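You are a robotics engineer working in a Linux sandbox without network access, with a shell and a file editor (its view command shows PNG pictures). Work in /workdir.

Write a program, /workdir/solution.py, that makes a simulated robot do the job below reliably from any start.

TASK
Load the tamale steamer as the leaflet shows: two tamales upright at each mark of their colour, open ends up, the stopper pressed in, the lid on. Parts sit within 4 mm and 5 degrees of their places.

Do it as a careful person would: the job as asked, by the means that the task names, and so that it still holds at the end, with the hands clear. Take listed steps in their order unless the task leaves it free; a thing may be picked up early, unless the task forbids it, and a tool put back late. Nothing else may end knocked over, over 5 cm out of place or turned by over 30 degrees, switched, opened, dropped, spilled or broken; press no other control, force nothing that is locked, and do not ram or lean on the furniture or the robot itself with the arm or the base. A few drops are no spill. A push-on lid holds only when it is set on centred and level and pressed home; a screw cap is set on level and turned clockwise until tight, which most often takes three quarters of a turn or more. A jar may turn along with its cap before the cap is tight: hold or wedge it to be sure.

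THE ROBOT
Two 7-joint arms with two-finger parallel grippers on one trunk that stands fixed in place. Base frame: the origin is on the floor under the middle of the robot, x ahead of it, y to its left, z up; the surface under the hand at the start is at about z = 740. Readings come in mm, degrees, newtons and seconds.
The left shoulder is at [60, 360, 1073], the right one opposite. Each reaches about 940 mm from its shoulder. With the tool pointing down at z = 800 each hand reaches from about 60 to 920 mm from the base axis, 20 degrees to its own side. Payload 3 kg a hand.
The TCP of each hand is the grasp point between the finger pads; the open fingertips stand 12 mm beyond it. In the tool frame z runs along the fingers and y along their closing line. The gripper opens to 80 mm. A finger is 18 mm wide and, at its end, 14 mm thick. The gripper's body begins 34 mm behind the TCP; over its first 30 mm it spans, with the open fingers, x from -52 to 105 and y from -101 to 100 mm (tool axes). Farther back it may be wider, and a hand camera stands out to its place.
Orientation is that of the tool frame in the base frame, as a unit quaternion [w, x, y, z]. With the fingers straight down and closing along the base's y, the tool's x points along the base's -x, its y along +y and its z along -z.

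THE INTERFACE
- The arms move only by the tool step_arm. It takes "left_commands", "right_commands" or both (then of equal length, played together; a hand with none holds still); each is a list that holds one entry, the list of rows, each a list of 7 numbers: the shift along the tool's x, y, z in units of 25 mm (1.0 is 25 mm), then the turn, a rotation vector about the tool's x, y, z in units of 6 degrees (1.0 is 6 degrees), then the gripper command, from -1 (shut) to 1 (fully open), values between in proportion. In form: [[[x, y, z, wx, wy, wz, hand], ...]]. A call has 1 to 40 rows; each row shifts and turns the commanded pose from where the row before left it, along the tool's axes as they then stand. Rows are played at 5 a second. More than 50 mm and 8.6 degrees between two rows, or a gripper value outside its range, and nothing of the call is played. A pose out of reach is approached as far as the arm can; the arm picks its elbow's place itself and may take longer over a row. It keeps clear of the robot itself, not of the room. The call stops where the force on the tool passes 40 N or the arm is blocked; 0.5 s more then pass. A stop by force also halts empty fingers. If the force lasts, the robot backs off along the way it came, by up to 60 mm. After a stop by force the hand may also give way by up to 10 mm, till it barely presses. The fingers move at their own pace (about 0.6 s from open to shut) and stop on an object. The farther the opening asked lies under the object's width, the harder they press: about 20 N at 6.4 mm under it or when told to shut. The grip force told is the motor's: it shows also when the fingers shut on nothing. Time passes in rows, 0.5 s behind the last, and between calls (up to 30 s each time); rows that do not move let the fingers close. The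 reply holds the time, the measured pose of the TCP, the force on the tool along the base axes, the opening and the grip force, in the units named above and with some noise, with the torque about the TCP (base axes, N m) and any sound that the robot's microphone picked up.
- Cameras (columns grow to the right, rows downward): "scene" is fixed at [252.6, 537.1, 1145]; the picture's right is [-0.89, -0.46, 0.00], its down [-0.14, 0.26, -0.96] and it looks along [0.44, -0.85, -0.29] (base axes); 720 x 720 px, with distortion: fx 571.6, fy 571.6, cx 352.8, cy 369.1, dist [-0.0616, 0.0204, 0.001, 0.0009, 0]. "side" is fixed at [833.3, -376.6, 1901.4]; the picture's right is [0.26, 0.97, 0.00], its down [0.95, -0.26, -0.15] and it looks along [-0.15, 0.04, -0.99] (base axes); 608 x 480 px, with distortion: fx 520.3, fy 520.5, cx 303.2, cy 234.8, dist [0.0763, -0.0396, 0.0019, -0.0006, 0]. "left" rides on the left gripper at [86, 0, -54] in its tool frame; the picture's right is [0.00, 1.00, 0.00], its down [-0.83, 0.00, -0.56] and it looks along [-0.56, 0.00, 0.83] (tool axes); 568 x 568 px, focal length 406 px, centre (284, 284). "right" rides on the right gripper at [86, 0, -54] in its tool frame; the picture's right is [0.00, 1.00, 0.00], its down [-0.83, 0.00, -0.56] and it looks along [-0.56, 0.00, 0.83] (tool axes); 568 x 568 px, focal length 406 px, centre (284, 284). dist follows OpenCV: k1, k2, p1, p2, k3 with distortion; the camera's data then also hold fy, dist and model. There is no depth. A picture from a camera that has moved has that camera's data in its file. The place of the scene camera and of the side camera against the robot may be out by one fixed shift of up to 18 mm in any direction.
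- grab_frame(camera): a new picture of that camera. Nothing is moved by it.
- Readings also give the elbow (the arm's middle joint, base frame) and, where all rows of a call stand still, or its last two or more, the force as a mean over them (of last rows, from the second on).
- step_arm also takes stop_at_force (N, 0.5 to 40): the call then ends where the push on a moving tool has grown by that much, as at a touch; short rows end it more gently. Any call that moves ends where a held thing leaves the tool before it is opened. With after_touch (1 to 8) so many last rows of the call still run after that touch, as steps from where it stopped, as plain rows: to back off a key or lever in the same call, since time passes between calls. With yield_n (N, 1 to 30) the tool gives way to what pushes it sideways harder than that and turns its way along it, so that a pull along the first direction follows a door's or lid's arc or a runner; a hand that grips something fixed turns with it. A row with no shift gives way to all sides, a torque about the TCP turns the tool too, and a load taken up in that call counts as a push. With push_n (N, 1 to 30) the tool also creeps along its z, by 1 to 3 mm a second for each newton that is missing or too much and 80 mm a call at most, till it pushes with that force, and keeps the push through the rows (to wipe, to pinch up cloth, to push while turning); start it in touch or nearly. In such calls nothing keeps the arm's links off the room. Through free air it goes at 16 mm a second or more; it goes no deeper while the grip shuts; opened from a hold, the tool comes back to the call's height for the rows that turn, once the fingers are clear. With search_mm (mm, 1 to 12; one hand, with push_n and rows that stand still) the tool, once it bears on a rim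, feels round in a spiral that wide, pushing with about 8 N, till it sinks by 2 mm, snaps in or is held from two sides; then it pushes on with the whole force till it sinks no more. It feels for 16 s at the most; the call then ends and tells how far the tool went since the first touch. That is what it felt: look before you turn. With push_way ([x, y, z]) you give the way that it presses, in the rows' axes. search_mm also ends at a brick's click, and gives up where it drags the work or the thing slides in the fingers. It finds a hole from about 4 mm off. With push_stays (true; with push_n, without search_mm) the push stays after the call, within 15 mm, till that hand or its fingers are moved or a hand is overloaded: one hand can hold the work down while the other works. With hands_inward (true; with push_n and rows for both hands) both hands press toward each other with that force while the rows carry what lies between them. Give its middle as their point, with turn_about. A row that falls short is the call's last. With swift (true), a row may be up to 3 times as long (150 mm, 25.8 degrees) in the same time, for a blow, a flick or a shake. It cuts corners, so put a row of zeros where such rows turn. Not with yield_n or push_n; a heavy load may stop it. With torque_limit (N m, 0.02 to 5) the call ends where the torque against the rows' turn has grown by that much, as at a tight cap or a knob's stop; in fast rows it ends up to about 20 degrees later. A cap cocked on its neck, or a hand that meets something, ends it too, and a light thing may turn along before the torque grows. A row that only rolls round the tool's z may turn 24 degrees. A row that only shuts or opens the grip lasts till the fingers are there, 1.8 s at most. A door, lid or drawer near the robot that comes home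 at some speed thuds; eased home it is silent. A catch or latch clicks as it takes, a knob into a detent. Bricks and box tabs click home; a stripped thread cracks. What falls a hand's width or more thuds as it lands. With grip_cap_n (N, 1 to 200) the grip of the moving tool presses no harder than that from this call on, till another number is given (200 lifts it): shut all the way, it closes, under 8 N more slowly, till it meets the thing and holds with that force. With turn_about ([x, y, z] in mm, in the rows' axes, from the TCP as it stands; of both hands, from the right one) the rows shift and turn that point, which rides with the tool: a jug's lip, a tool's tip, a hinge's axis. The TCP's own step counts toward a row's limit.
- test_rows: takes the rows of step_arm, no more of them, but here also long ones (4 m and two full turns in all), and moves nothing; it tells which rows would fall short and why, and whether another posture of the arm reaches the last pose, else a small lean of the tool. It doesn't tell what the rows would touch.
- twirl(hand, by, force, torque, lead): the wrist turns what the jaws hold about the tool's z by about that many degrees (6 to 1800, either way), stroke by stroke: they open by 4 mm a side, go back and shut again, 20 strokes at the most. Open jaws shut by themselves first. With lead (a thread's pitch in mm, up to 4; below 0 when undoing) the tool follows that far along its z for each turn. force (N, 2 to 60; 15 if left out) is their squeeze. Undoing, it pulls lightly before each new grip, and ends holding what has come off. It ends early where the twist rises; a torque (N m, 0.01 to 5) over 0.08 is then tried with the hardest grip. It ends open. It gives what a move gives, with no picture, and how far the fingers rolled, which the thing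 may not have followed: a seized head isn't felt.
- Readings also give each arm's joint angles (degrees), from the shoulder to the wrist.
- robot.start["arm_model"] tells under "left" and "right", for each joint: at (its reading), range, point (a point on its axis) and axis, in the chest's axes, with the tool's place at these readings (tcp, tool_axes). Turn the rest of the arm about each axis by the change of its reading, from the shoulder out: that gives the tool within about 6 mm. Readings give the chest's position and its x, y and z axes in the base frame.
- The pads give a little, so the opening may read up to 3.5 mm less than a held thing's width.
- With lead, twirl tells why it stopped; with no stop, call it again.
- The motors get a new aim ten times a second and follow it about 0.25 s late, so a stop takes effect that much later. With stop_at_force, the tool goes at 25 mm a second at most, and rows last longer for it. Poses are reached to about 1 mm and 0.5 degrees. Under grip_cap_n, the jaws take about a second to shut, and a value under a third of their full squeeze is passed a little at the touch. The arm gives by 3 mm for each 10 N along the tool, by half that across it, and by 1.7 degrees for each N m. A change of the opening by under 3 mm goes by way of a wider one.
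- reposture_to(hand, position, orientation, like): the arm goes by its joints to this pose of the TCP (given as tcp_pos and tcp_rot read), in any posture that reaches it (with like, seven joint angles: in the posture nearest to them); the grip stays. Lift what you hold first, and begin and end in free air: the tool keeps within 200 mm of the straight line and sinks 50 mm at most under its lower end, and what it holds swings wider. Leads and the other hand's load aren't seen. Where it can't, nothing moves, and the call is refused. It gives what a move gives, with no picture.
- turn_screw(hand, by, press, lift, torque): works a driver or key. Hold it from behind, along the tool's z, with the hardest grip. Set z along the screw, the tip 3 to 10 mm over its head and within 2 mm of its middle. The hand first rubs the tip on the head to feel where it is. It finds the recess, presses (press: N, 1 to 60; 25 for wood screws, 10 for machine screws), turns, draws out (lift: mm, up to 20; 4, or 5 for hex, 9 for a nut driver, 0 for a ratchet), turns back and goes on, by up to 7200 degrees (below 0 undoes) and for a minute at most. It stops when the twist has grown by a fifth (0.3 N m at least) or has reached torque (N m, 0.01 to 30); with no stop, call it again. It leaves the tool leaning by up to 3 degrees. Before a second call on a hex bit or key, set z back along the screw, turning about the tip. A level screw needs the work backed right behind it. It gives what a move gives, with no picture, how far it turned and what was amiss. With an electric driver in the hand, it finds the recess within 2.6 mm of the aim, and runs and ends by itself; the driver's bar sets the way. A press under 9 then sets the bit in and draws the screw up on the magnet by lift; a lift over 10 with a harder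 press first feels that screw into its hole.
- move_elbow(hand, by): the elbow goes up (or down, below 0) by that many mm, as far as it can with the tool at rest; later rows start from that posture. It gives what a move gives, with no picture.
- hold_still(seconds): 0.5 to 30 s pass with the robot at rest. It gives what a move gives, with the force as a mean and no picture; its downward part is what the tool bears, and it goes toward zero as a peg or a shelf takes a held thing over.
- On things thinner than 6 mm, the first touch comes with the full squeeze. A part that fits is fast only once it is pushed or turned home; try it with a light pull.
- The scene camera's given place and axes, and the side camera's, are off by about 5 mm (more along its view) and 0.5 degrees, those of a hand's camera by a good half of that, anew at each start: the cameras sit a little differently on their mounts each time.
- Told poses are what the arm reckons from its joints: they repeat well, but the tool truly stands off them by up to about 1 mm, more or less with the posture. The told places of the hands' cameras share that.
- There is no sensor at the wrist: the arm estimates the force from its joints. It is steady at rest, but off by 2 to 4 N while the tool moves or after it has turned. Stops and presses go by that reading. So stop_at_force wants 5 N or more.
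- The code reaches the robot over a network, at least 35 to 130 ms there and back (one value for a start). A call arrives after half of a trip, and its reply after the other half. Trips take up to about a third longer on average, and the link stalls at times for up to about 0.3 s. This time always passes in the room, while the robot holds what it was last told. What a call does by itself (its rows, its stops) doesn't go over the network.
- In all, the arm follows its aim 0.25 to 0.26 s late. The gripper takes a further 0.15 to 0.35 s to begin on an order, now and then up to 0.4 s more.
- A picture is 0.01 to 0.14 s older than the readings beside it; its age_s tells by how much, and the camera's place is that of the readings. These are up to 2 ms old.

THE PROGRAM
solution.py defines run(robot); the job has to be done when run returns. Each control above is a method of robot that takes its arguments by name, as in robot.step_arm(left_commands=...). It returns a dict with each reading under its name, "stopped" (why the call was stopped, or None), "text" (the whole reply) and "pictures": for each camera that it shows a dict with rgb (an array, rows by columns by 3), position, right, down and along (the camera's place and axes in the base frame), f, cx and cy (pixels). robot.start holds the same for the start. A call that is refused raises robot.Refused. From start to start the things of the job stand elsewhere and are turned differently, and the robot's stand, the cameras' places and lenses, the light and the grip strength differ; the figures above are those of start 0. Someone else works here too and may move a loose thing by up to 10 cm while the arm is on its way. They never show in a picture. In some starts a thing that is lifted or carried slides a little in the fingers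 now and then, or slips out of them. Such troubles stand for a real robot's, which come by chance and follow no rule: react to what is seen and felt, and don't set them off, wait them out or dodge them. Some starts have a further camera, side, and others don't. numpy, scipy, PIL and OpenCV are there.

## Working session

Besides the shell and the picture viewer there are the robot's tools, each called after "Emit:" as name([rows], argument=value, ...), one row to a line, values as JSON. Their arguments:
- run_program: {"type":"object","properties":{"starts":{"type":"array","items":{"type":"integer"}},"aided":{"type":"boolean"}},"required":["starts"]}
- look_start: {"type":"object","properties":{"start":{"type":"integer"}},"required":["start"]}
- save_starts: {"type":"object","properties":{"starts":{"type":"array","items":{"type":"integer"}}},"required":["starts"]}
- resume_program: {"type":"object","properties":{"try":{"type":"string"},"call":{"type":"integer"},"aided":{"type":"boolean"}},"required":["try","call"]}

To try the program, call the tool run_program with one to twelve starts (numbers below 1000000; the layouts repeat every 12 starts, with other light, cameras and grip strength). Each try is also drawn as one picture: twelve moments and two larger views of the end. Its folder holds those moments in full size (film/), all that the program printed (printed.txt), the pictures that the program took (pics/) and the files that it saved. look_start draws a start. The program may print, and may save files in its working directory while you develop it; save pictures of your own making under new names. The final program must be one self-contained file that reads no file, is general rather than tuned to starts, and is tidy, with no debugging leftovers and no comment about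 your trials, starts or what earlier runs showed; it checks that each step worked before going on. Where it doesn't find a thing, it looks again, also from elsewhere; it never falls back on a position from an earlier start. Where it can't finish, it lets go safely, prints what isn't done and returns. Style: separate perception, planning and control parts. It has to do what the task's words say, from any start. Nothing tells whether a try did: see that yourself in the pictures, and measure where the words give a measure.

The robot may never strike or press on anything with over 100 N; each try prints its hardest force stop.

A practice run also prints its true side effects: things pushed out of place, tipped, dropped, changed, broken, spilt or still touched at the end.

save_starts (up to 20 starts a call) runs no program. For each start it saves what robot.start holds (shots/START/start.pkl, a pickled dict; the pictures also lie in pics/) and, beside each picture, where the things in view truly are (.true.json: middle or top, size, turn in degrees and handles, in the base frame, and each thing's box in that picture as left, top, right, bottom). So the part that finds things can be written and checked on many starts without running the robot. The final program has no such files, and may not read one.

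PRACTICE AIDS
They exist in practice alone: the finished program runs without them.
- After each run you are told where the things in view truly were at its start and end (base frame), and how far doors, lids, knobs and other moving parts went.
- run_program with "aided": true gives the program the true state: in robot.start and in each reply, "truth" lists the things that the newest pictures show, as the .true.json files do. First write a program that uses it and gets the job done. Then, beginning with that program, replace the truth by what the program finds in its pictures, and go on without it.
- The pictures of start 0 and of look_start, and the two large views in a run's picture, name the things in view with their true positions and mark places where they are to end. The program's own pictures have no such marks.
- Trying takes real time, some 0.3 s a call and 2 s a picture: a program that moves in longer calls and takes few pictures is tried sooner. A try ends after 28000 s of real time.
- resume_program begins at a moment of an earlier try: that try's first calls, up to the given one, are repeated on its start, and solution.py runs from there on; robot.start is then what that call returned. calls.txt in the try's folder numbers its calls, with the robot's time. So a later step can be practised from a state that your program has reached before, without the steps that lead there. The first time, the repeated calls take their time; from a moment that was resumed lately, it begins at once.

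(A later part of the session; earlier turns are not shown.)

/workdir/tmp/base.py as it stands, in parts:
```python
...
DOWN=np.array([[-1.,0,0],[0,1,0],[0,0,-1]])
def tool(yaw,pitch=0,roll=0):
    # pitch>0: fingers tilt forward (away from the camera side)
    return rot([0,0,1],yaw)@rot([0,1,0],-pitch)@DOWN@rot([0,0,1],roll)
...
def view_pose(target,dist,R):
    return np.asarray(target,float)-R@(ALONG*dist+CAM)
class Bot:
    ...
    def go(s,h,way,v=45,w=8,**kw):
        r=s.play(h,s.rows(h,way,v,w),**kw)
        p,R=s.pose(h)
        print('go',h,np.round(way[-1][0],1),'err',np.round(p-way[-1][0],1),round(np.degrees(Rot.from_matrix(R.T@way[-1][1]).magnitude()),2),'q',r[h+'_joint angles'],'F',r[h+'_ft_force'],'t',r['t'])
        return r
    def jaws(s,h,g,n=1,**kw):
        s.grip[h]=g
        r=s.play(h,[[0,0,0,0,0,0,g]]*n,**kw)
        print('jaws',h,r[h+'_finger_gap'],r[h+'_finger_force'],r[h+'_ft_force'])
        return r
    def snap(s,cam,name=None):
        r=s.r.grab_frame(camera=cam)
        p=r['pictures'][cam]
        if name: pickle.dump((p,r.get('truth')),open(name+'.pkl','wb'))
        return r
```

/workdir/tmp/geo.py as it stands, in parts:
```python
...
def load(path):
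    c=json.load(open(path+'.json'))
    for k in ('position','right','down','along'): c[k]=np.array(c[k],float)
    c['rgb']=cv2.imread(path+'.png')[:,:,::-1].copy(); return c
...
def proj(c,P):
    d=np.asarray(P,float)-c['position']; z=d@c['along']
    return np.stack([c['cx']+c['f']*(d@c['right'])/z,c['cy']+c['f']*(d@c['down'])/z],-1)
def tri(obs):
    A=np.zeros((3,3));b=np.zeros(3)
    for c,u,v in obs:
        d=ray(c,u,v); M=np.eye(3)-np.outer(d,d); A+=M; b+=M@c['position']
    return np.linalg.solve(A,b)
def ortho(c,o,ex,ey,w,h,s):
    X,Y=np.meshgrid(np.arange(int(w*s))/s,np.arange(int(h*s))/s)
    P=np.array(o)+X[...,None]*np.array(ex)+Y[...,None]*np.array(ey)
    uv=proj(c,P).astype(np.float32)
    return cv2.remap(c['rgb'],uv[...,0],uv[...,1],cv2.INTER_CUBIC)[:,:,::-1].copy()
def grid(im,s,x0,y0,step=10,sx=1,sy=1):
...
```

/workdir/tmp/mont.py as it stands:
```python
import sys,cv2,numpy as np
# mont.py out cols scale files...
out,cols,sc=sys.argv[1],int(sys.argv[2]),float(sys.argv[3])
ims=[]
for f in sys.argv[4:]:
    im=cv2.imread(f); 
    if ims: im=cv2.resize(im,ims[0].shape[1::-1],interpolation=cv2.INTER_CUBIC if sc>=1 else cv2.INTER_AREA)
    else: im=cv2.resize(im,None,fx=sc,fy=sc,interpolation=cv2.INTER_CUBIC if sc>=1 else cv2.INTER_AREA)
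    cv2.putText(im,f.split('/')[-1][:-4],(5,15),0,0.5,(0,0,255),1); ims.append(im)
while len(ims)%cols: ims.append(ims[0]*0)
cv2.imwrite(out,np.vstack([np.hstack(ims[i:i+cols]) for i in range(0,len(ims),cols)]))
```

View /workdir/tmp/m.png

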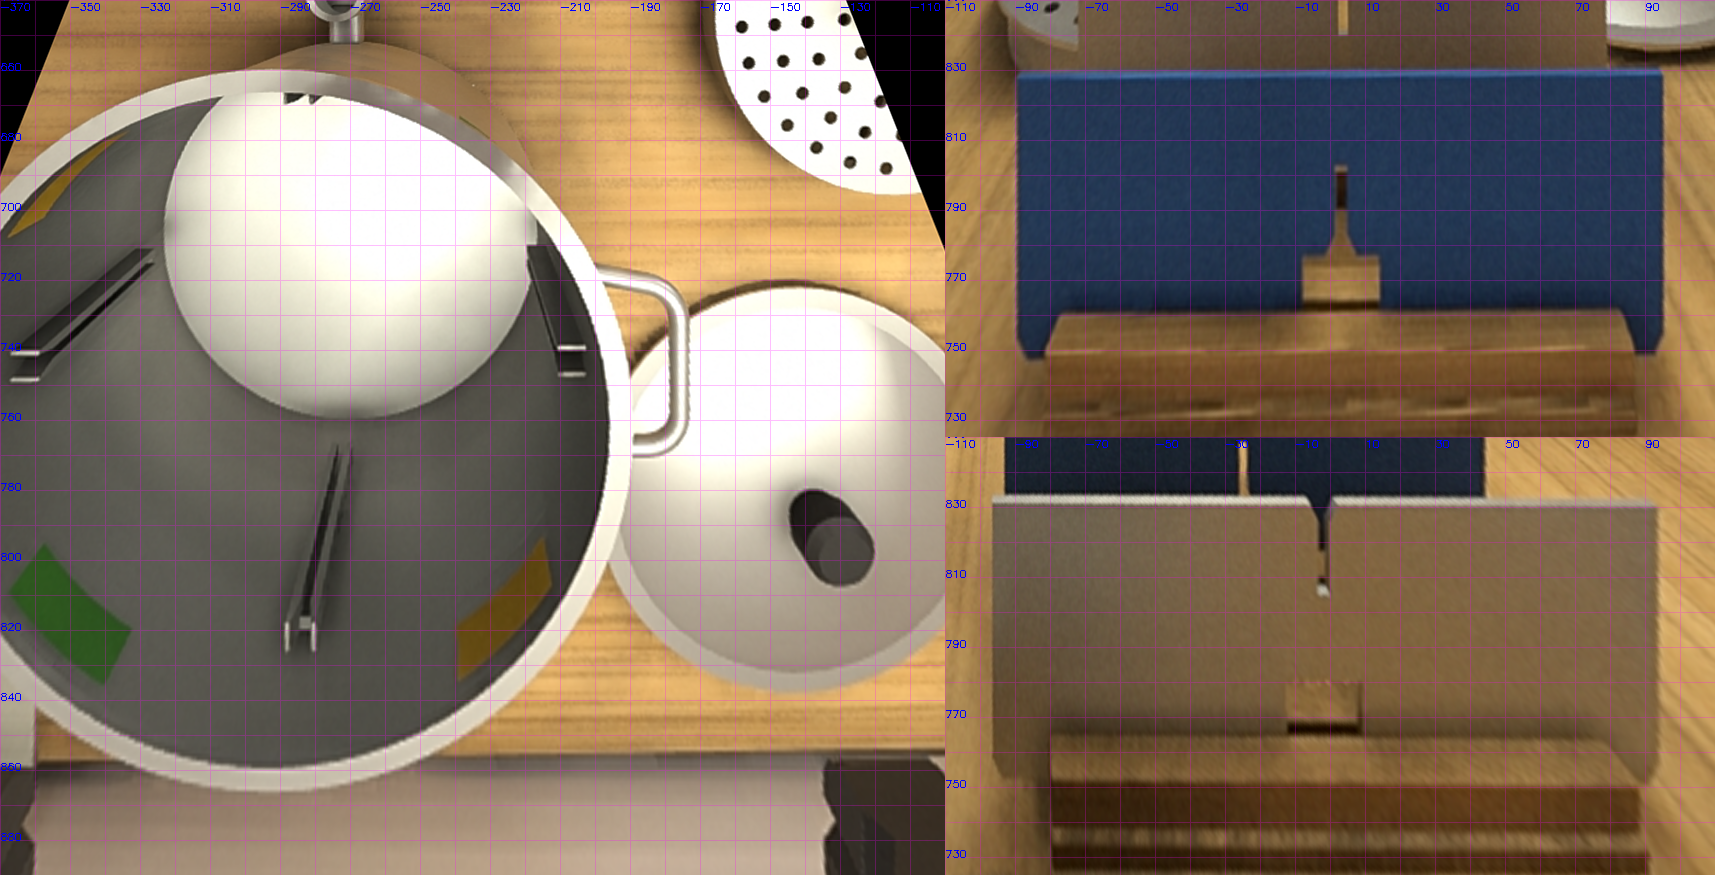

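```bash
cd /workdir; cat tmp/base.py > solution.py; cat >> solution.py <<'E'
def run(robot):
    b=Bot(robot)
    R=tool(0,26)
    up=np.array([.5,0,.866])
    o=np.array([853,-407,741.])
    b.go('right',[(view_pose(o+up*135+[0,-150,0],250,R),R)])
    for y,s in ((-55,135),(-150,135),(-245,135),(-330,135)):
        b.go('right',[(view_pose(o+up*s+[0,y,0],128,R),R)]); b.snap('right')
    R=tool(-10,35)
    b.go('right',[(view_pose(o+up*225+[0,-320,0],160,R),R)]); b.snap('right')
    b.go('right',[([700,-500,1000],R),([500,-400,1000],DOWN)])
    b.go('left',[([400,250,1100],DOWN)])
    b.go('right',[([500,-150,1000],DOWN)])
    R=tool(-90,56)
    b.go('left',[(view_pose([490,-150,1085],330,R),R)]); b.snap('left','h1')
    b.go('right',[([500,-150,1000],tool(90))]); b.snap('left','h2')
    b.jaws('right',-1,3)
    b.go('left',[(view_pose([500,-150,1035],190,R),R)]); b.snap('left','h3')
    b.jaws('right',1,3)
    b.go('right',[([400,-500,1050],DOWN)])
    R=tool(-25,40)
    b.go('left',[([500,150,1000],R),(view_pose([872,-7,790],480,R),R)]); b.snap('left','lid')
    b.go('left',[([400,300,1100],DOWN)])
    R=tool(0,15)
    b.go('right',[(view_pose([476,-312,775],170,R),R)]); b.snap('right','stopper')
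    R=tool(60,25)
    b.go('right',[([450,-300,900],R),(view_pose([504,-83,800],270,R),R)]); b.snap('right','rack')
    b.go('right',[([450,-300,1050],DOWN)])
    for yaw in (0,90,-90,-150):
        R=tool(yaw,0)
        b.go('right',[(np.array([763,-240,990]),R)]); b.snap('right','pot%d'%yaw)
E
```

```text
(no output)
```

Emit:
run_program(starts=[1], aided=true)

```text
start 1: the program ran to its end; ended at 65 s after 39 calls; force stops 0; side effects: none; picture: runs/003_start1/film.png
truly, at the start (base frame, mm): steaming rack middle [504.0, -83.0, 769.0], turned 167.0 degrees; wide divider middle [804.0, 154.0, 788.0], turned 12.0 degrees; narrow divider middle [794.0, 201.0, 788.0], turned 12.0 degrees; banana leaf tamale middle [616.0, -446.0, 760.0], turned -104.0 degrees; banana leaf tamale middle [721.0, -552.0, 760.0], turned -108.0 degrees; corn husk tamale middle [597.0, -513.0, 760.0], turned -105.0 degrees; corn husk tamale middle [559.0, -648.0, 760.0], turned -107.0 degrees; banana leaf tamale middle [578.0, -579.0, 760.0], turned -104.0 degrees; banana leaf tamale middle [684.0, -684.0, 760.0], turned -108.0 degrees; corn husk tamale middle [741.0, -483.0, 760.0], turned -105.0 degrees; corn husk tamale middle [703.0, -617.0, 760.0], turned -107.0 degrees; steamer lid middle [872.0, -7.0, 766.0], turned -93.0 degrees; filler stopper middle [476.0, -312.0, 754.0], turned 87.0 degrees; cone strainer middle [160.0, -645.0, 765.0], turned -180.0 degrees
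truly, at the end (base frame, mm): steaming rack middle [504.0, -83.0, 769.0], turned 167.0 degrees; wide divider middle [804.0, 154.0, 788.0], turned 12.0 degrees; narrow divider middle [794.0, 201.0, 788.0], turned 12.0 degrees; banana leaf tamale middle [616.0, -446.0, 760.0], turned -104.0 degrees; banana leaf tamale middle [721.0, -552.0, 760.0], turned -108.0 degrees; corn husk tamale middle [597.0, -513.0, 760.0], turned -105.0 degrees; corn husk tamale middle [559.0, -648.0, 760.0], turned -107.0 degrees; banana leaf tamale middle [578.0, -579.0, 760.0], turned -104.0 degrees; banana leaf tamale middle [684.0, -684.0, 760.0], turned -108.0 degrees; corn husk tamale middle [741.0, -483.0, 760.0], turned -105.0 degrees; corn husk tamale middle [703.0, -617.0, 760.0], turned -107.0 degrees; steamer lid middle [872.0, -7.0, 766.0], turned -93.0 degrees; filler stopper middle [476.0, -312.0, 754.0], turned 87.0 degrees; steamer pot middle [747.0, -240.0, 820.0], turned -90.0 degrees; crank nut middle [545.0, 380.0, 748.0], turned -90.0 degrees; steamer leaflet middle [942.0, -575.0, 873.0], turned -90.0 degrees

go right [ 910.3 -652.   910.5] err [-1.1 40.7 -0.7] 0.29 q [-13.9, 77.3, -14.3, 25.8, 25.3, 53.5, -24.8] F [0.6, 0.7, 0.5] t 8.7
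go right [ 910.3 -737.   910.5] err [ -1.7 123.2  -0.9] 0.21 q [-14.4, 77.7, -13.5, 24.9, 24.5, 53.8, -24.7] F [-0.4, 0.9, -0.4] t 10.0
go right [ 918.  -718.6  997.5] err [-10.6  86.9 -73. ] 11.13 q [-15.4, 76.3, -13.1, 26.1, 24.0, 52.5, -24.5] F [0.0, 0.3, -0.5] t 11.7
go right [ 500 -400 1000] err [0.1 1.3 1. ] 0.49 q [11.1, -13.5, -16.1, 144.4, -5.0, 48.2, -1.1] F [-0.4, 0.0, -0.7] t 15.2
go left [ 400  250 1100] err [ 0.   0.4 -0.4] 0.28 q [32.6, -36.8, -13.0, 148.2, -8.1, 67.9, 25.0] F [1.0, -1.0, 0.3] t 17.3
go right [ 500 -150 1000] err [-0.3  0.5  1.1] 0.34 q [23.5, -5.0, 2.2, 135.6, 0.0, 49.4, 25.8] F [-1.6, -0.5, 0.2] t 19.1
go left [ 490.    87.1 1124.3] err [ 0.2 -0.1  0.9] 0.5 q [96.9, -49.7, -68.9, 142.7, 7.4, 30.0, -71.3] F [0.2, 0.2, -5.0] t 22.3
go right [ 500 -150 1000] err [ 0.   0.4 -0.6] 0.23 q [26.5, -4.9, -1.0, 135.7, 0.0, 49.3, -64.7] F [-0.5, -1.4, 2.2] t 25.3
jaws right 0.0 29.0 [-1.0, -1.3, 2.6]
go left [ 500.   -52.9 1075.1] err [ 0.4  0.9 -0.8] 0.18 q [130.8, -43.1, -87.5, 133.5, 12.5, 13.9, -71.3] F [0.0, 0.3, -3.1] t 28.9
jaws right 80.0 0.1 [-0.9, -0.5, 3.0]
go right [ 400 -500 1050] err [-0.1 -0.6  0.4] 0.54 q [-5.5, -31.8, -16.3, 151.7, -9.7, 59.8, -14.2] F [-0.3, 1.0, 0.9] t 33.9
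go left [544.4 145.8 933.7] err [0.2 0.2 0.1] 0.24 q [62.7, 12.7, -47.2, 150.2, -34.7, -23.1, 31.7] F [0.3, 0.6, 0.2] t 37.8
go left [ 400  300 1100] err [-0.2  0.2 -0.1] 0.51 q [19.6, -38.8, -8.6, 150.0, -5.4, 68.2, 14.9] F [1.0, -2.2, 0.3] t 40.5
go right [ 444.2 -312.   855.9] err [-0.2  0.2  1.1] 0.18 q [-7.7, 0.2, 7.2, 165.0, -35.7, 0.0, 35.0] F [-0.1, -0.3, 1.2] t 42.9
go right [ 438.3 -196.8  925.2] err [-0.2 -0.1 -0.4] 0.41 q [-90.8, 44.3, 93.1, 159.0, -68.3, 24.0, 2.1] F [0.9, -1.4, 0.3] t 47.9
go right [ 450 -300 1050] err [ 0.1  0.2 -0.2] 0.36 q [-112.1, 43.9, 126.4, 145.7, -36.8, 68.6, 38.3] F [-1.2, 0.7, -0.5] t 50.3
go right [ 763 -240  990] err [ 0.4 -0.1  0.2] 0.28 q [-28.5, 47.3, 54.9, 80.3, -39.0, 72.2, 29.3] F [-1.4, 0.2, -0.8] t 53.2
go right [ 763 -240  990] err [0.1 0.3 0.1] 0.16 q [-33.4, 54.6, 66.0, 79.4, -49.7, 77.3, -56.5] F [0.3, -0.8, 3.5] t 57.0
go right [ 763 -240  990] err [0.3 0.1 0.9] 0.69 q [-19.8, 40.9, 40.8, 80.7, -27.9, 68.9, 114.3] F [-1.2, 1.5, -3.3] t 62.4
go right [ 763 -240  990] err [0.3 0.7 0.5] 9.52 q [56.5, 82.8, -98.4, 77.3, 85.1, 99.7, 118.8] F [-1.0, 0.1, -4.4] t 65.0
```

```bash
cd /workdir; P=runs/003_start1/pics; ls $P/*.png | tr '\n' ' '; F=$(ls $P/*.png | sed -n '10,15p'); python3 tmp/mont.py tmp/m.png 3 1.1 $F
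```

```text
runs/003_start1/pics/000_left.png runs/003_start1/pics/000_right.png runs/003_start1/pics/000_scene.png runs/003_start1/pics/000_side.png runs/003_start1/pics/004_right.png runs/003_start1/pics/006_right.png runs/003_start1/pics/008_right.png runs/003_start1/pics/010_right.png runs/003_start1/pics/013_right.png runs/003_start1/pics/019_left.png runs/003_start1/pics/022_left.png runs/003_start1/pics/025_left.png runs/003_start1/pics/031_left.png runs/003_start1/pics/035_right.png runs/003_start1/pics/037_right.png runs/003_start1/pics/042_right.png runs/003_start1/pics/044_right.png runs/003_start1/pics/047_right.png runs/003_start1/pics/049_right.png 
```

View /workdir/tmp/m.png

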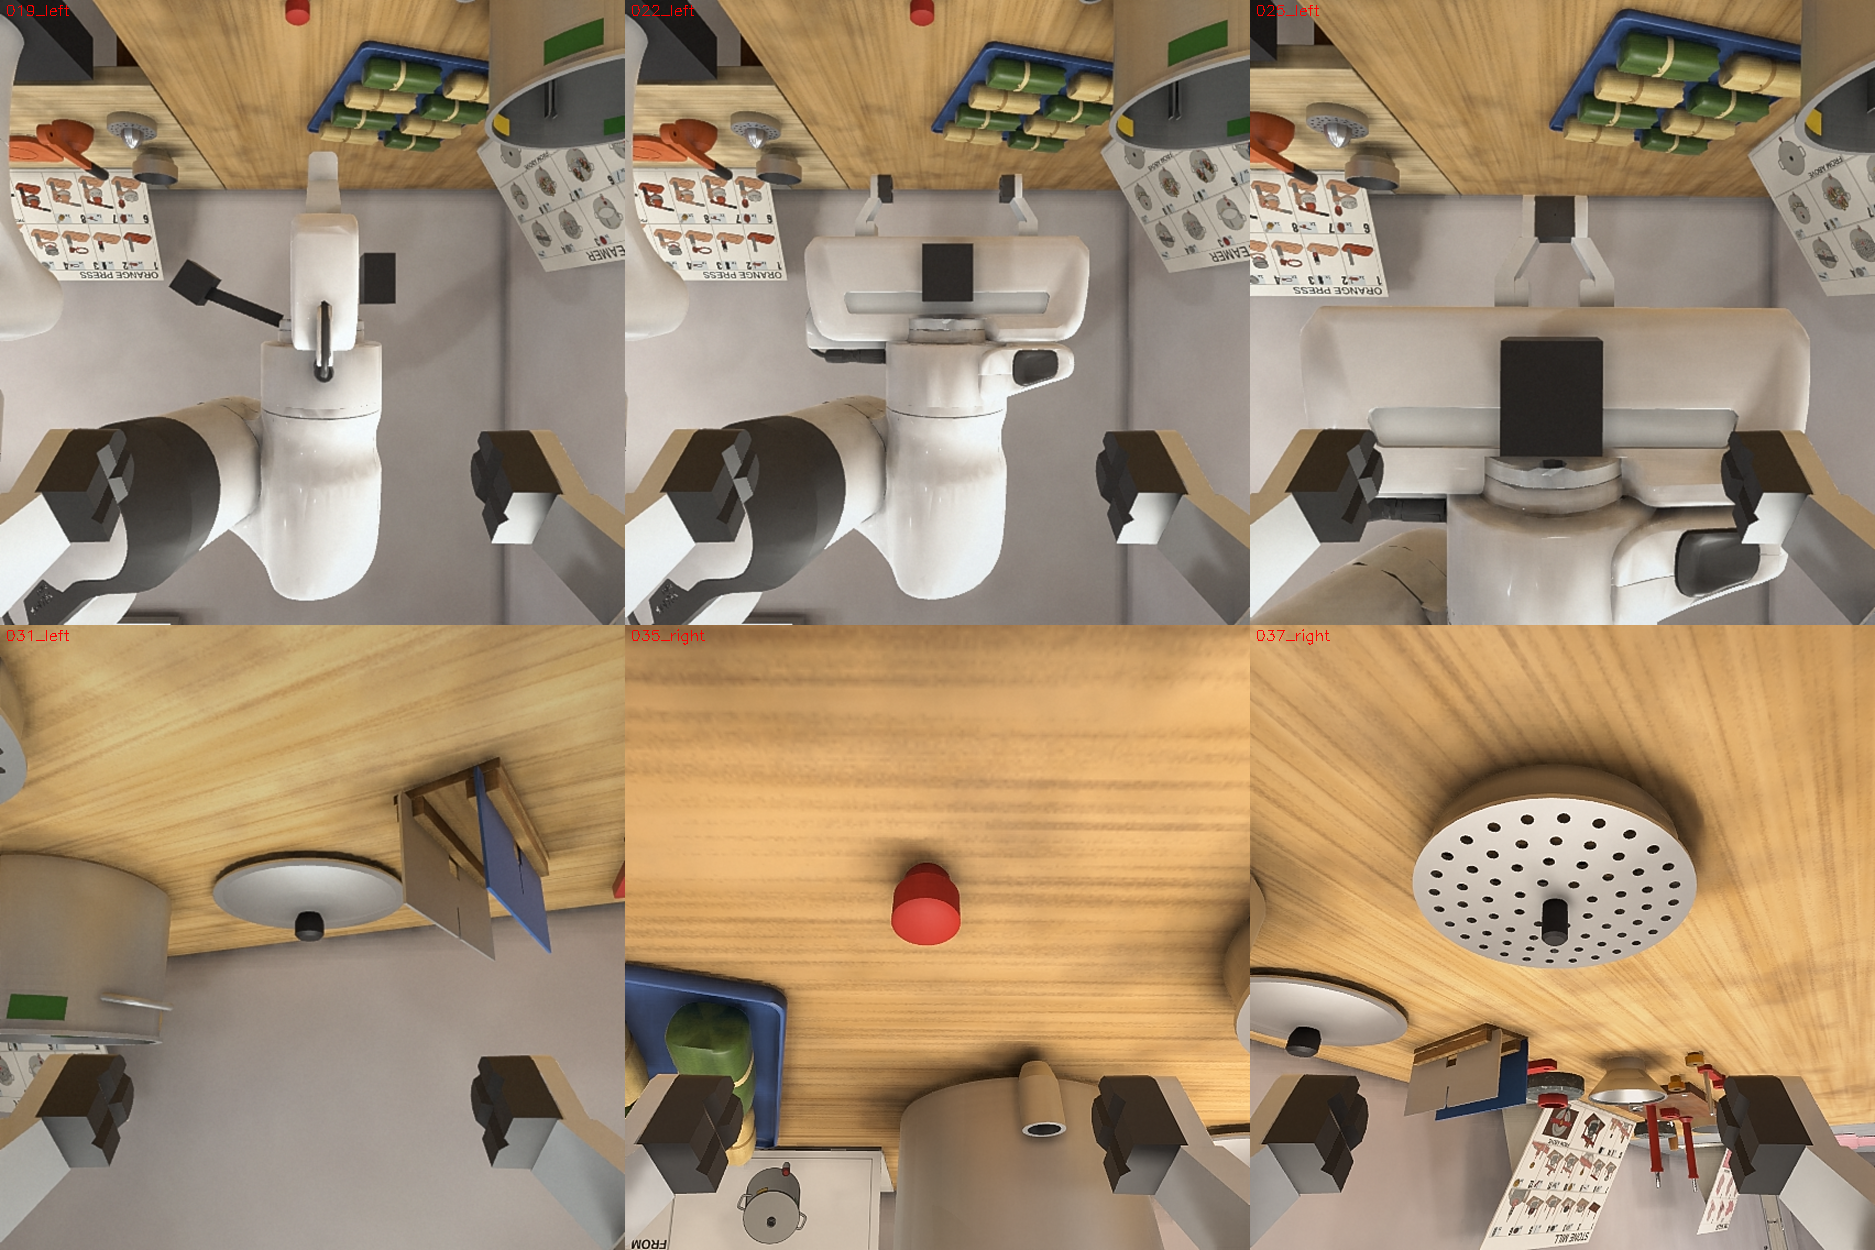

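```bash
cd /workdir/tmp; cat > a.py <<'E'
from geo import *
P='../runs/003_start1/pics/'
a=load(P+'019_left');b=load(P+'025_left');c=load(P+'022_left')
s=3
i1=grid(ortho(a,[380,-150,1150],[1,0,0],[0,0,-1],200,170,s),s,120,150,sx=-1,sy=-1)
i2=grid(ortho(b,[385,-141,1150],[1,0,0],[0,0,-1],230,170,s),s,-115,150,sy=-1)
cv2.imwrite('m.png',np.hstack([i1,i2]))
up=np.array([.5,0,.866]); o=np.array([853,-407,741.])
ims=[]
for n,y in (('006_right',-110),('008_right',-205)):
    p=load(P+n); im=ortho(p,o+up*175+[0,y,0],[0,-1,0],-up,90,90,10)
    im=np.clip(255*(im/200.)**0.7,0,255).astype(np.uint8); ims.append(im)
cv2.imwrite('m2.png',np.hstack(ims))
E
python3 a.py
```

```text
(no output)
```

View /workdir/tmp/m.png

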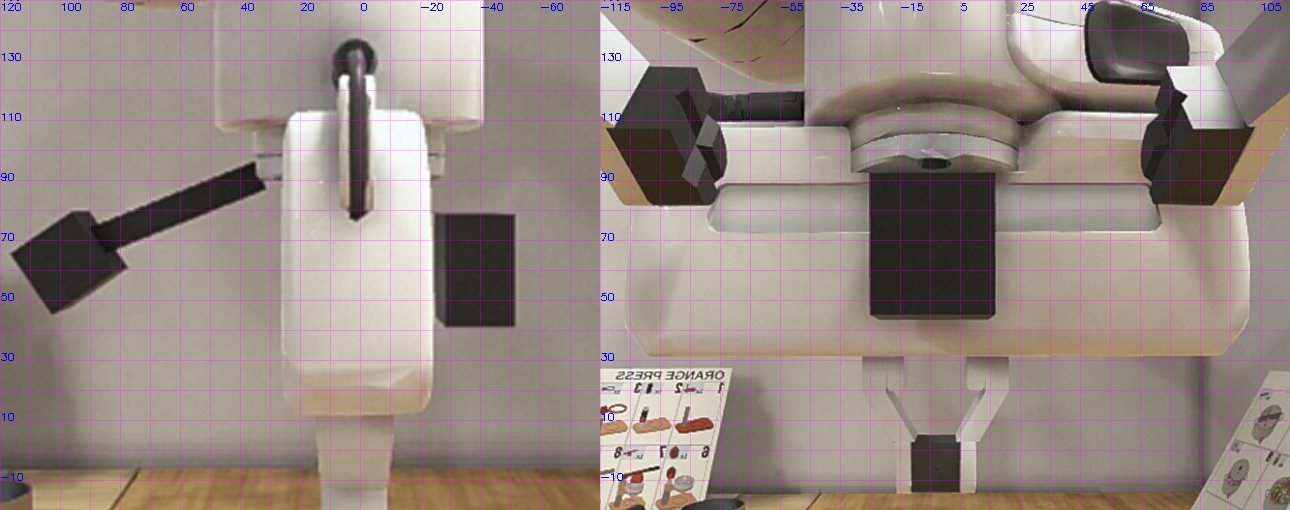

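View /workdir/tmp/m2.png

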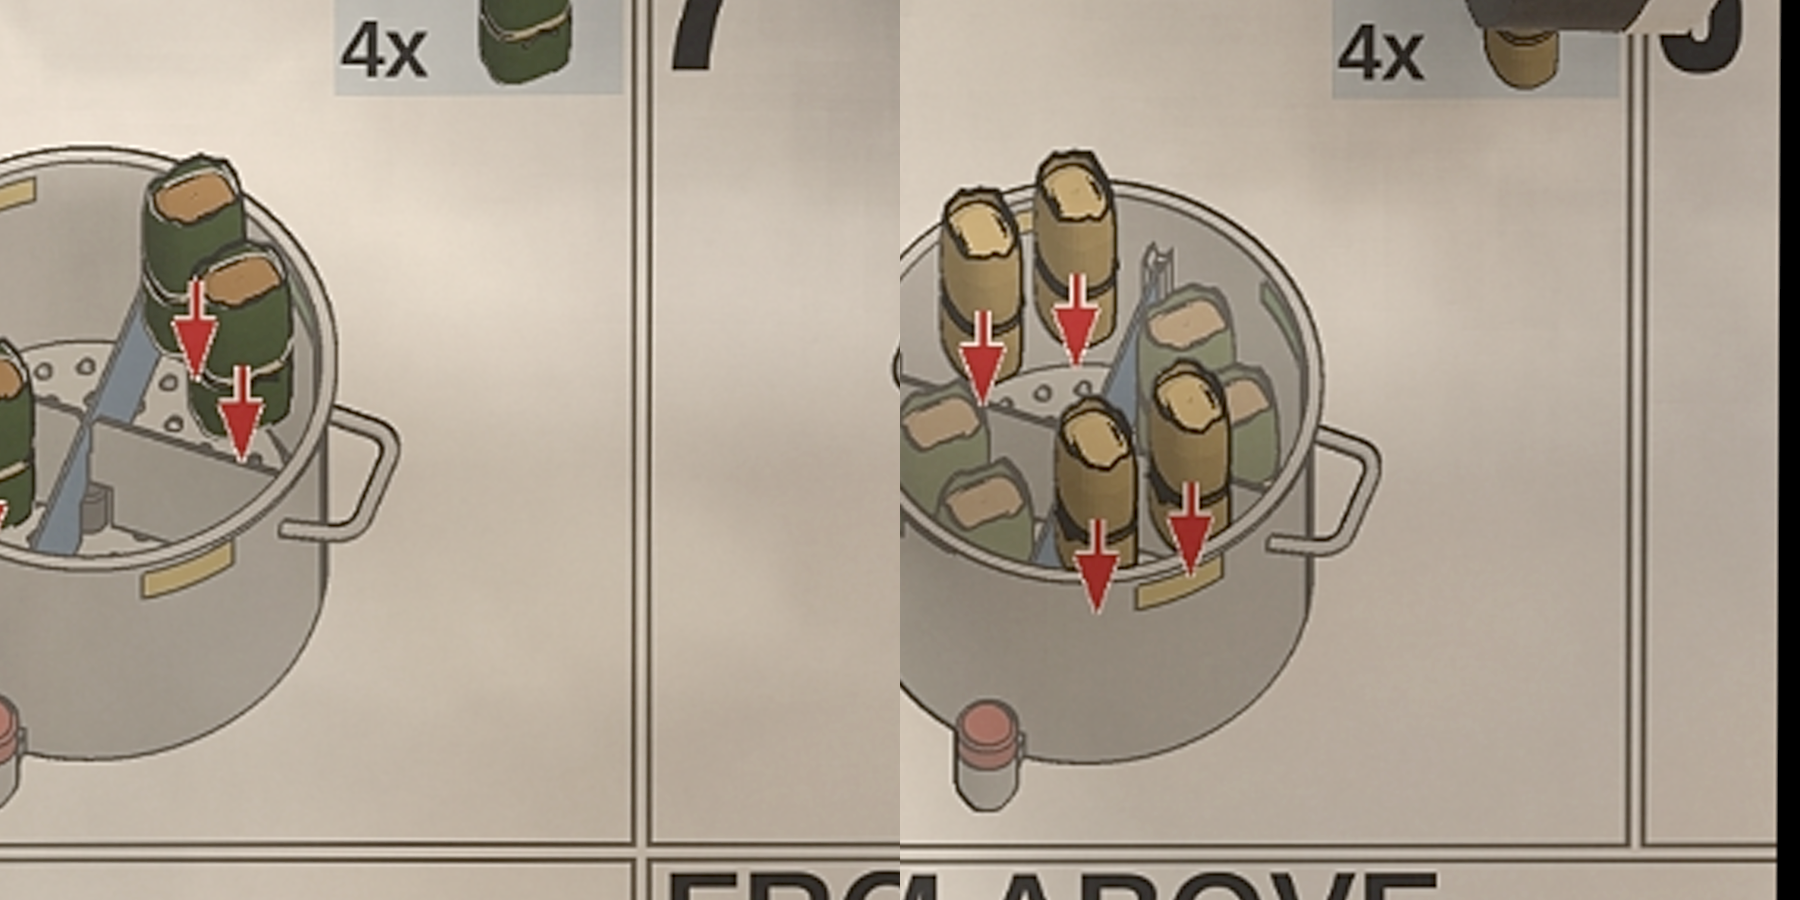

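```bash
cd /workdir/tmp; cat > a.py <<'E'
from geo import *
from scipy import ndimage as ni
P='../runs/003_start1/pics/'
up=np.array([.5,0,.866]); o=np.array([853,-407,741.])
ims=[]
for n,y in (('006_right',-80),('008_right',-185)):
    p=load(P+n); im=ortho(p,o+up*165+[0,y,0],[0,-1,0],-up,75,75,12)
    im=np.clip(255*(im/200.)**0.7,0,255).astype(np.uint8); ims.append(im)
    f=im.astype(float); m=(f[...,2]>150)&(f[...,2]>2.0*f[...,1])
    L,k=ni.label(m); T=[]
    for i in range(1,k+1):
        ys,xs=np.nonzero(L==i)
        if len(ys)>800: T.append((xs.mean(),ys.max(),ys.min(),ys.mean()))
    T=np.array(T); T=T[np.argsort(T[:,1])]; print(np.round(T,1), T.mean(0))
    d=(T[:2].mean(0)-T[2:].mean(0))/2; t=((T[0]-T[1])+(T[2]-T[3]))/4
    print('diag',d,'tang',t)
cv2.imwrite('m2.png',np.hstack(ims))
E
python3 a.py
```

```text
[[593.6 325.  247.  284.6]
 [648.7 417.  356.  383.5]
 [284.7 449.  344.  406.6]
 [340.2 542.  447.  505.8]] [466.80690191 433.25       348.5        395.10845986]
diag [154.36873537 -62.25       -47.         -61.0642526 ] tang [-27.64837806 -46.25       -53.         -49.51556079]
[[450.8 309.  214.  270.2]
 [338.7 352.  256.  313.1]] [394.7774692  330.5        235.         291.64122244]/workdir/tmp/a.py:15: RuntimeWarning: Mean of empty slice.
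  d=(T[:2].mean(0)-T[2:].mean(0))/2; t=((T[0]-T[1])+(T[2]-T[3]))/4
numpy/_core/_methods.py:136: RuntimeWarning: invalid value encountered in divide
  ret = um.true_divide(
Traceback (most recent call last):
  File "/workdir/tmp/a.py", line 15, in <module>
    d=(T[:2].mean(0)-T[2:].mean(0))/2; t=((T[0]-T[1])+(T[2]-T[3]))/4
                                                       ~^^^
IndexError: index 2 is out of bounds for axis 0 with size 2
```

View /workdir/tmp/m2.png

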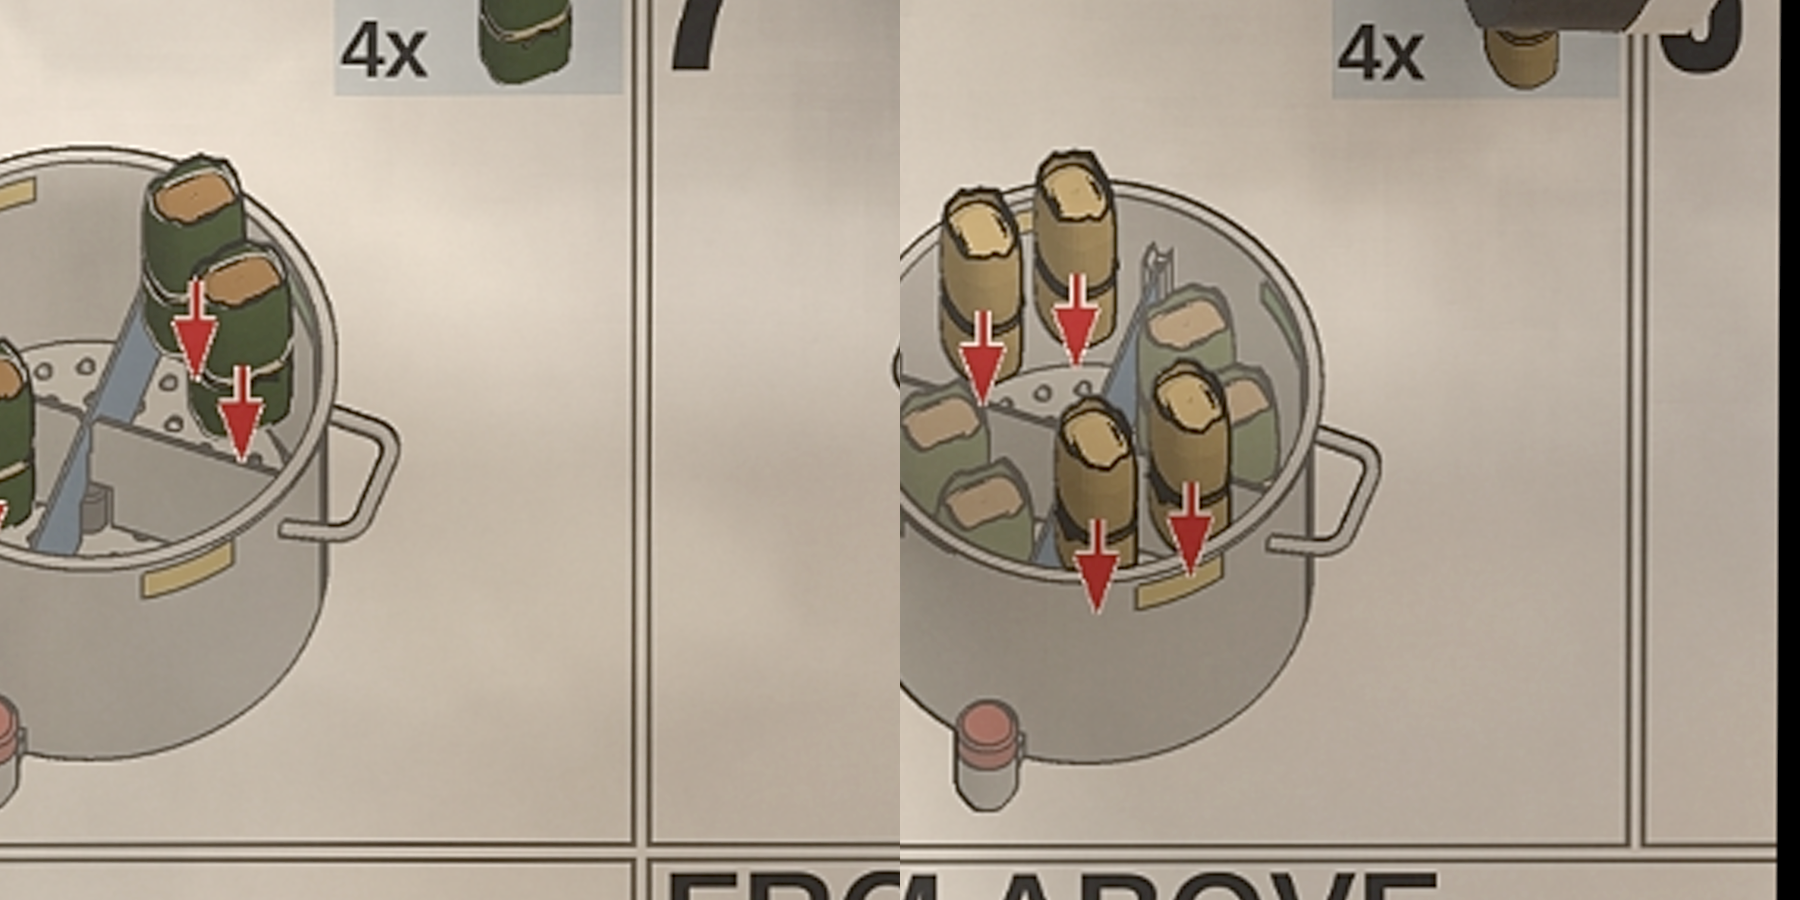

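```bash
cd /workdir/tmp; sed -i 's/f\[...,2\]>150/f[...,2]>110/' a.py; python3 a.py
```

```text
[[593.7 328.  219.  280.9]
 [649.1 426.  320.  380.4]
 [284.8 450.  340.  403.1]
 [340.4 549.  442.  502.2]] [467.01118908 438.25       330.25       391.67791767]
diag [154.41586218 -61.25       -60.75       -61.01663523] tang [-27.75168174 -49.25       -50.75       -49.64331672]
[[450.8 315.  210.  268. ]
 [338.6 359.  254.  312.1]
 [588.2 565.  460.  517.1]
 [475.9 608.  504.  562.6]] [463.36732118 461.75       357.         414.9541341 ]
diag [ -68.66965322 -124.75       -125.         -124.89398644] tang [ 56.12864772 -21.75       -22.         -22.39093455]
```

View /workdir/tmp/m2.png

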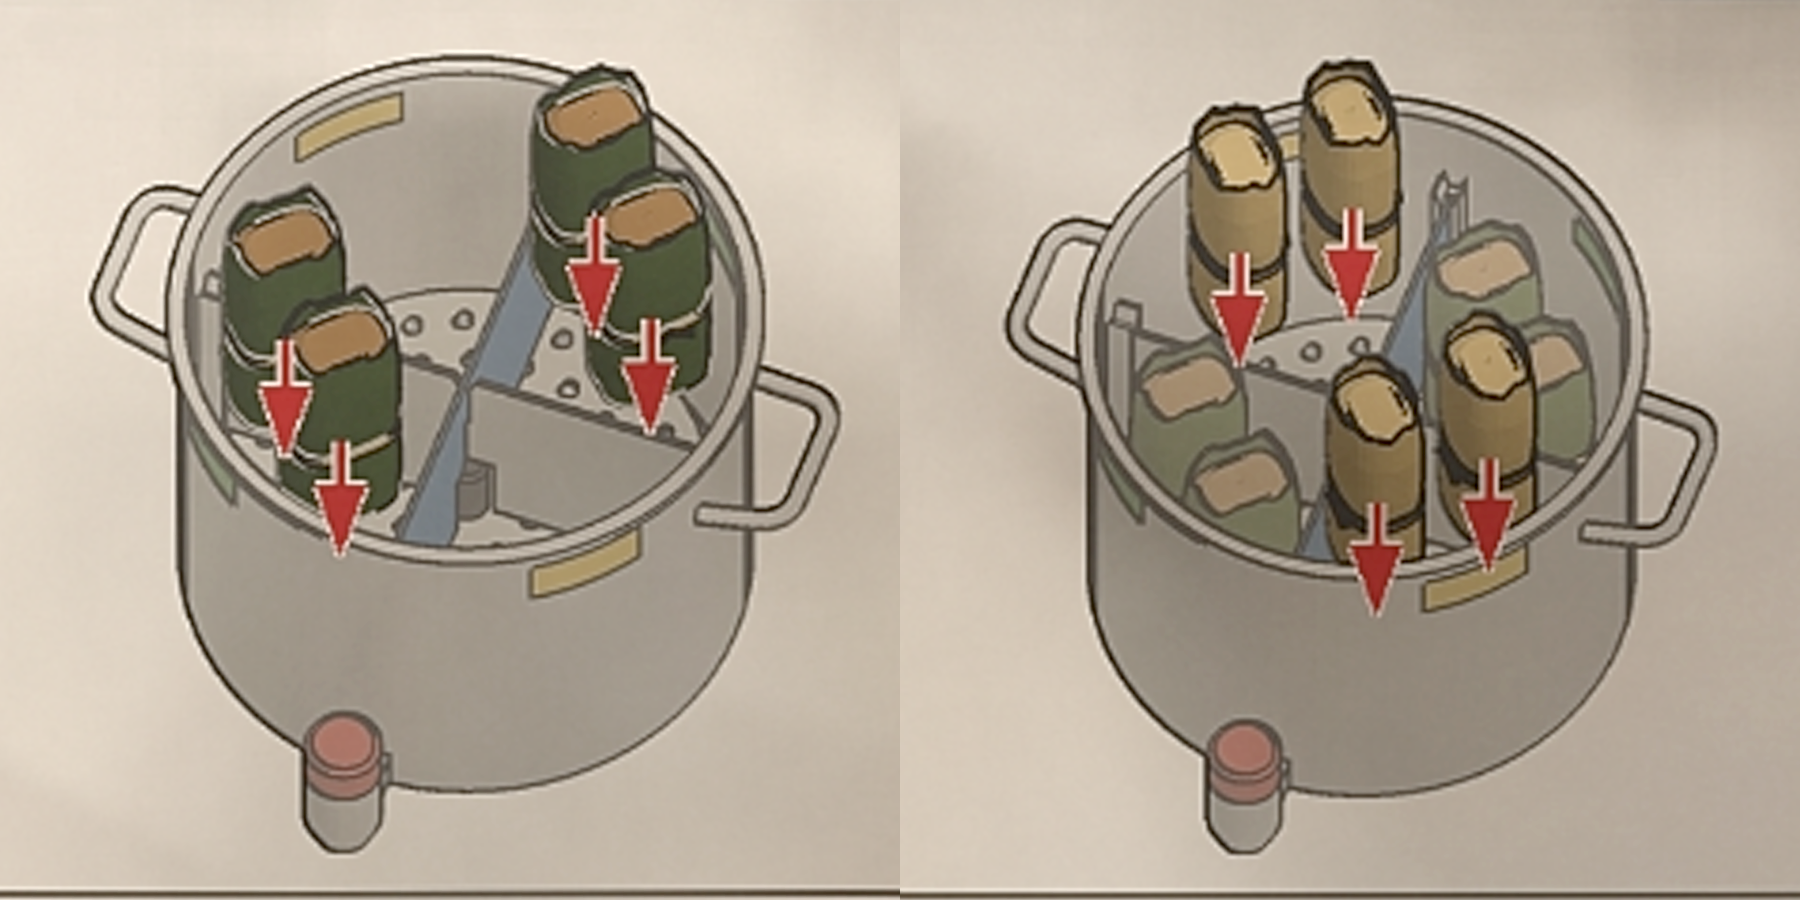

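```bash
cd /workdir
P=runs/003_start1/pics; python3 tmp/mont.py tmp/m.png 3 1.0 $P/042_right.png $P/044_right.png $P/049_right.png
```

```text
(no output)
```

View /workdir/tmp/m.png

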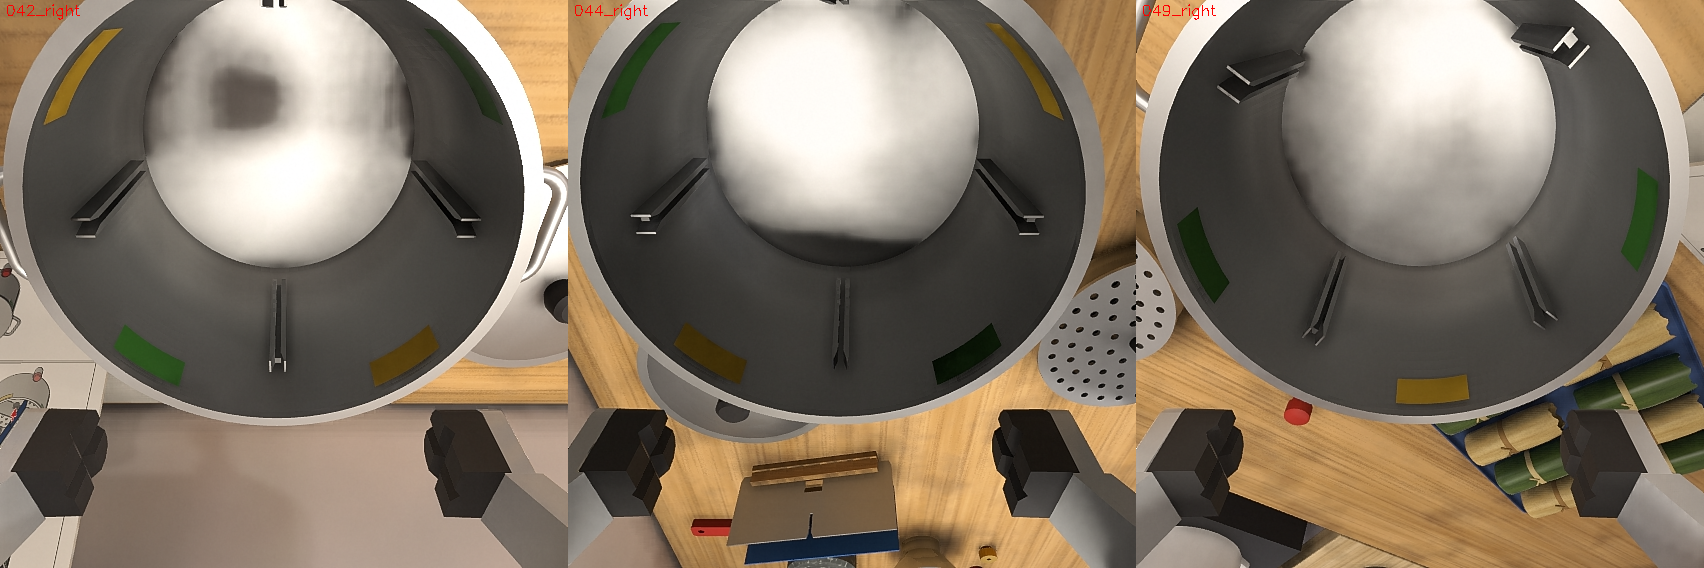

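```bash
cd /workdir/tmp; cat > cal.py <<'E'
from geo import *
from scipy.spatial.transform import Rotation as Rot
from scipy.optimize import least_squares
from scipy import ndimage as ni
np.set_printoptions(precision=2,suppress=True,linewidth=160)
def fix(c,e):
    M=np.stack([c['right'],c['down'],c['along']],1); d=dict(c)
    d['position']=c['position']+M@e[:3]; M=M@Rot.from_rotvec(np.radians(e[3:6])).as_matrix()
    d['right'],d['down'],d['along']=M.T
    if len(e)>6: d['f']=c['f']+e[6]
    return d
def edges(g,uv,n,w):
    t=np.arange(-w,w+.01,.25); S=uv[:,None]+n[:,None]*t[None,:,None]
    pr=ni.map_coordinates(g,[S[...,1],S[...,0]],order=1,mode='nearest')
    d=ni.gaussian_filter1d(pr,3,axis=1,order=1); k=d.argmax(1)
    ok=(S>2).all((1,2))&(S<565).all((1,2))&(d.max(1)>1)
    return uv+n*t[k][:,None],ok
a=np.radians(np.arange(0,360,2.)); U=np.stack([np.cos(a),np.sin(a),0*a],1)
def calib(V,c0,free=False):
    x=np.array([0,0,0,0,0,0,0,*c0,96.5,900,743.]); x0=x.copy()
    sig=np.array([3,3,3,.3,.3,.3,5 if free else .01,99,99,3,3 if free else .01,3])
    for w in (20,8,3):
        obs=[]
        for v in V:
            c=fix(v,x[:7]); g=v['rgb'].mean(2)
            for zi,sg in ((10,1),(11,-1)):
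                P=np.array([x[7],x[8],x[zi]])+x[9]*U; uv=proj(c,P); T=proj(c,P+np.cross([0,0,1],U)*.1)-uv
                n=np.stack([T[:,1],-T[:,0]],1); n/=np.linalg.norm(n,axis=1)[:,None]; n*=np.sign(((proj(c,P+U)-uv)*n).sum(1))[:,None]*sg
                e,ok=edges(g,uv,n,w); obs.append((v,zi,e[ok],n[ok],U[ok]))
        def res(x): return np.concatenate([((proj(fix(v,x[:7]),np.array([x[7],x[8],x[zi]])+x[9]*u)-e)*n).sum(1) for v,zi,e,n,u in obs]+[(x-x0)/sig*.3])
        r=least_squares(res,x,loss='cauchy',f_scale=w/8); x=r.x
    print(x,np.median(abs(r.fun))); return x
if __name__=='__main__':
    P='../runs/003_start1/pics/'
    V=[load(P+n+'_right') for n in ('042','044','047','049')]
    calib(V,(763,-240),True); calib(V[:3],(763,-240)); calib(V[:2],(763,-240)); x=calib(V,(763,-240))
    W=[fix(v,x[:7]) for v in V]; C=np.array([x[7],x[8],0])
    def T(*o):
        p=tri([(W[i],u%568,v) for i,u,v in o])-C; print(p)
    T((0,481,220),(1,833,368)); T((0,271,372),(1,631,216)); T((0,286,372),(1,637,234));T((0,270,362),(1,650,216)); T((1,1043,216),(2,1566,28))
    T((0,430,326),(1,683,325)); T((0,438,345),(1,675,344)); T((0,371,366),(1,745,364)); T((0,375,387),(1,742,385)); T((0,272,280),(1,703,159))
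    s=fix(load(P+'035_right'),x[:7]); r=fix(load(P+'037_right'),x[:7])
    i1=grid(ortho(s,[600,-270,788],[0,1,0],[1,0,0],60,80,7),7,-270,600)
    i2=grid(ortho(s,[430,-342,768],[0,1,0],[1,0,0],60,80,7),7,-342,430)
    i3=grid(ortho(r,[410,-177,773],[0,1,0],[1,0,0],186.7,186.7,3),3,-177,410)
    cv2.imwrite('m.png',np.hstack([i1,i2,i3]))
E
python3 cal.py
```

```text
[   8.88  -12.14   46.54    0.82   -2.22    2.92    3.05  764.79 -239.16   83.41  874.96  740.9 ] 0.2661524190357163
[   4.5     0.75    2.19    0.21   -0.03   -0.09    0.    765.26 -238.78   96.94  900.    744.68] 0.1988175144940473
[   4.92    1.11    1.18    0.31   -0.04   -0.24   -0.    765.04 -238.75   97.52  900.    743.67] 0.1771656264165676
[   6.78   -0.27   39.2     0.52   -1.66    2.21    0.    764.66 -239.13   75.89  900.    778.6 ] 0.27009678104956336
[  6.63  81.21 864.94]
[ 74.56  -6.69 874.46]
[ 74.64   0.41 874.76]
[ 67.27  -6.67 875.22]
[-10.14  14.64 949.67]
[102.48  90.6  814.92]
[ 99.85  88.73 834.81]
[ 31.07  29.72 915.08]
[ 29.73  28.97 925.02]
[ 69.01  -6.95 804.88]
```

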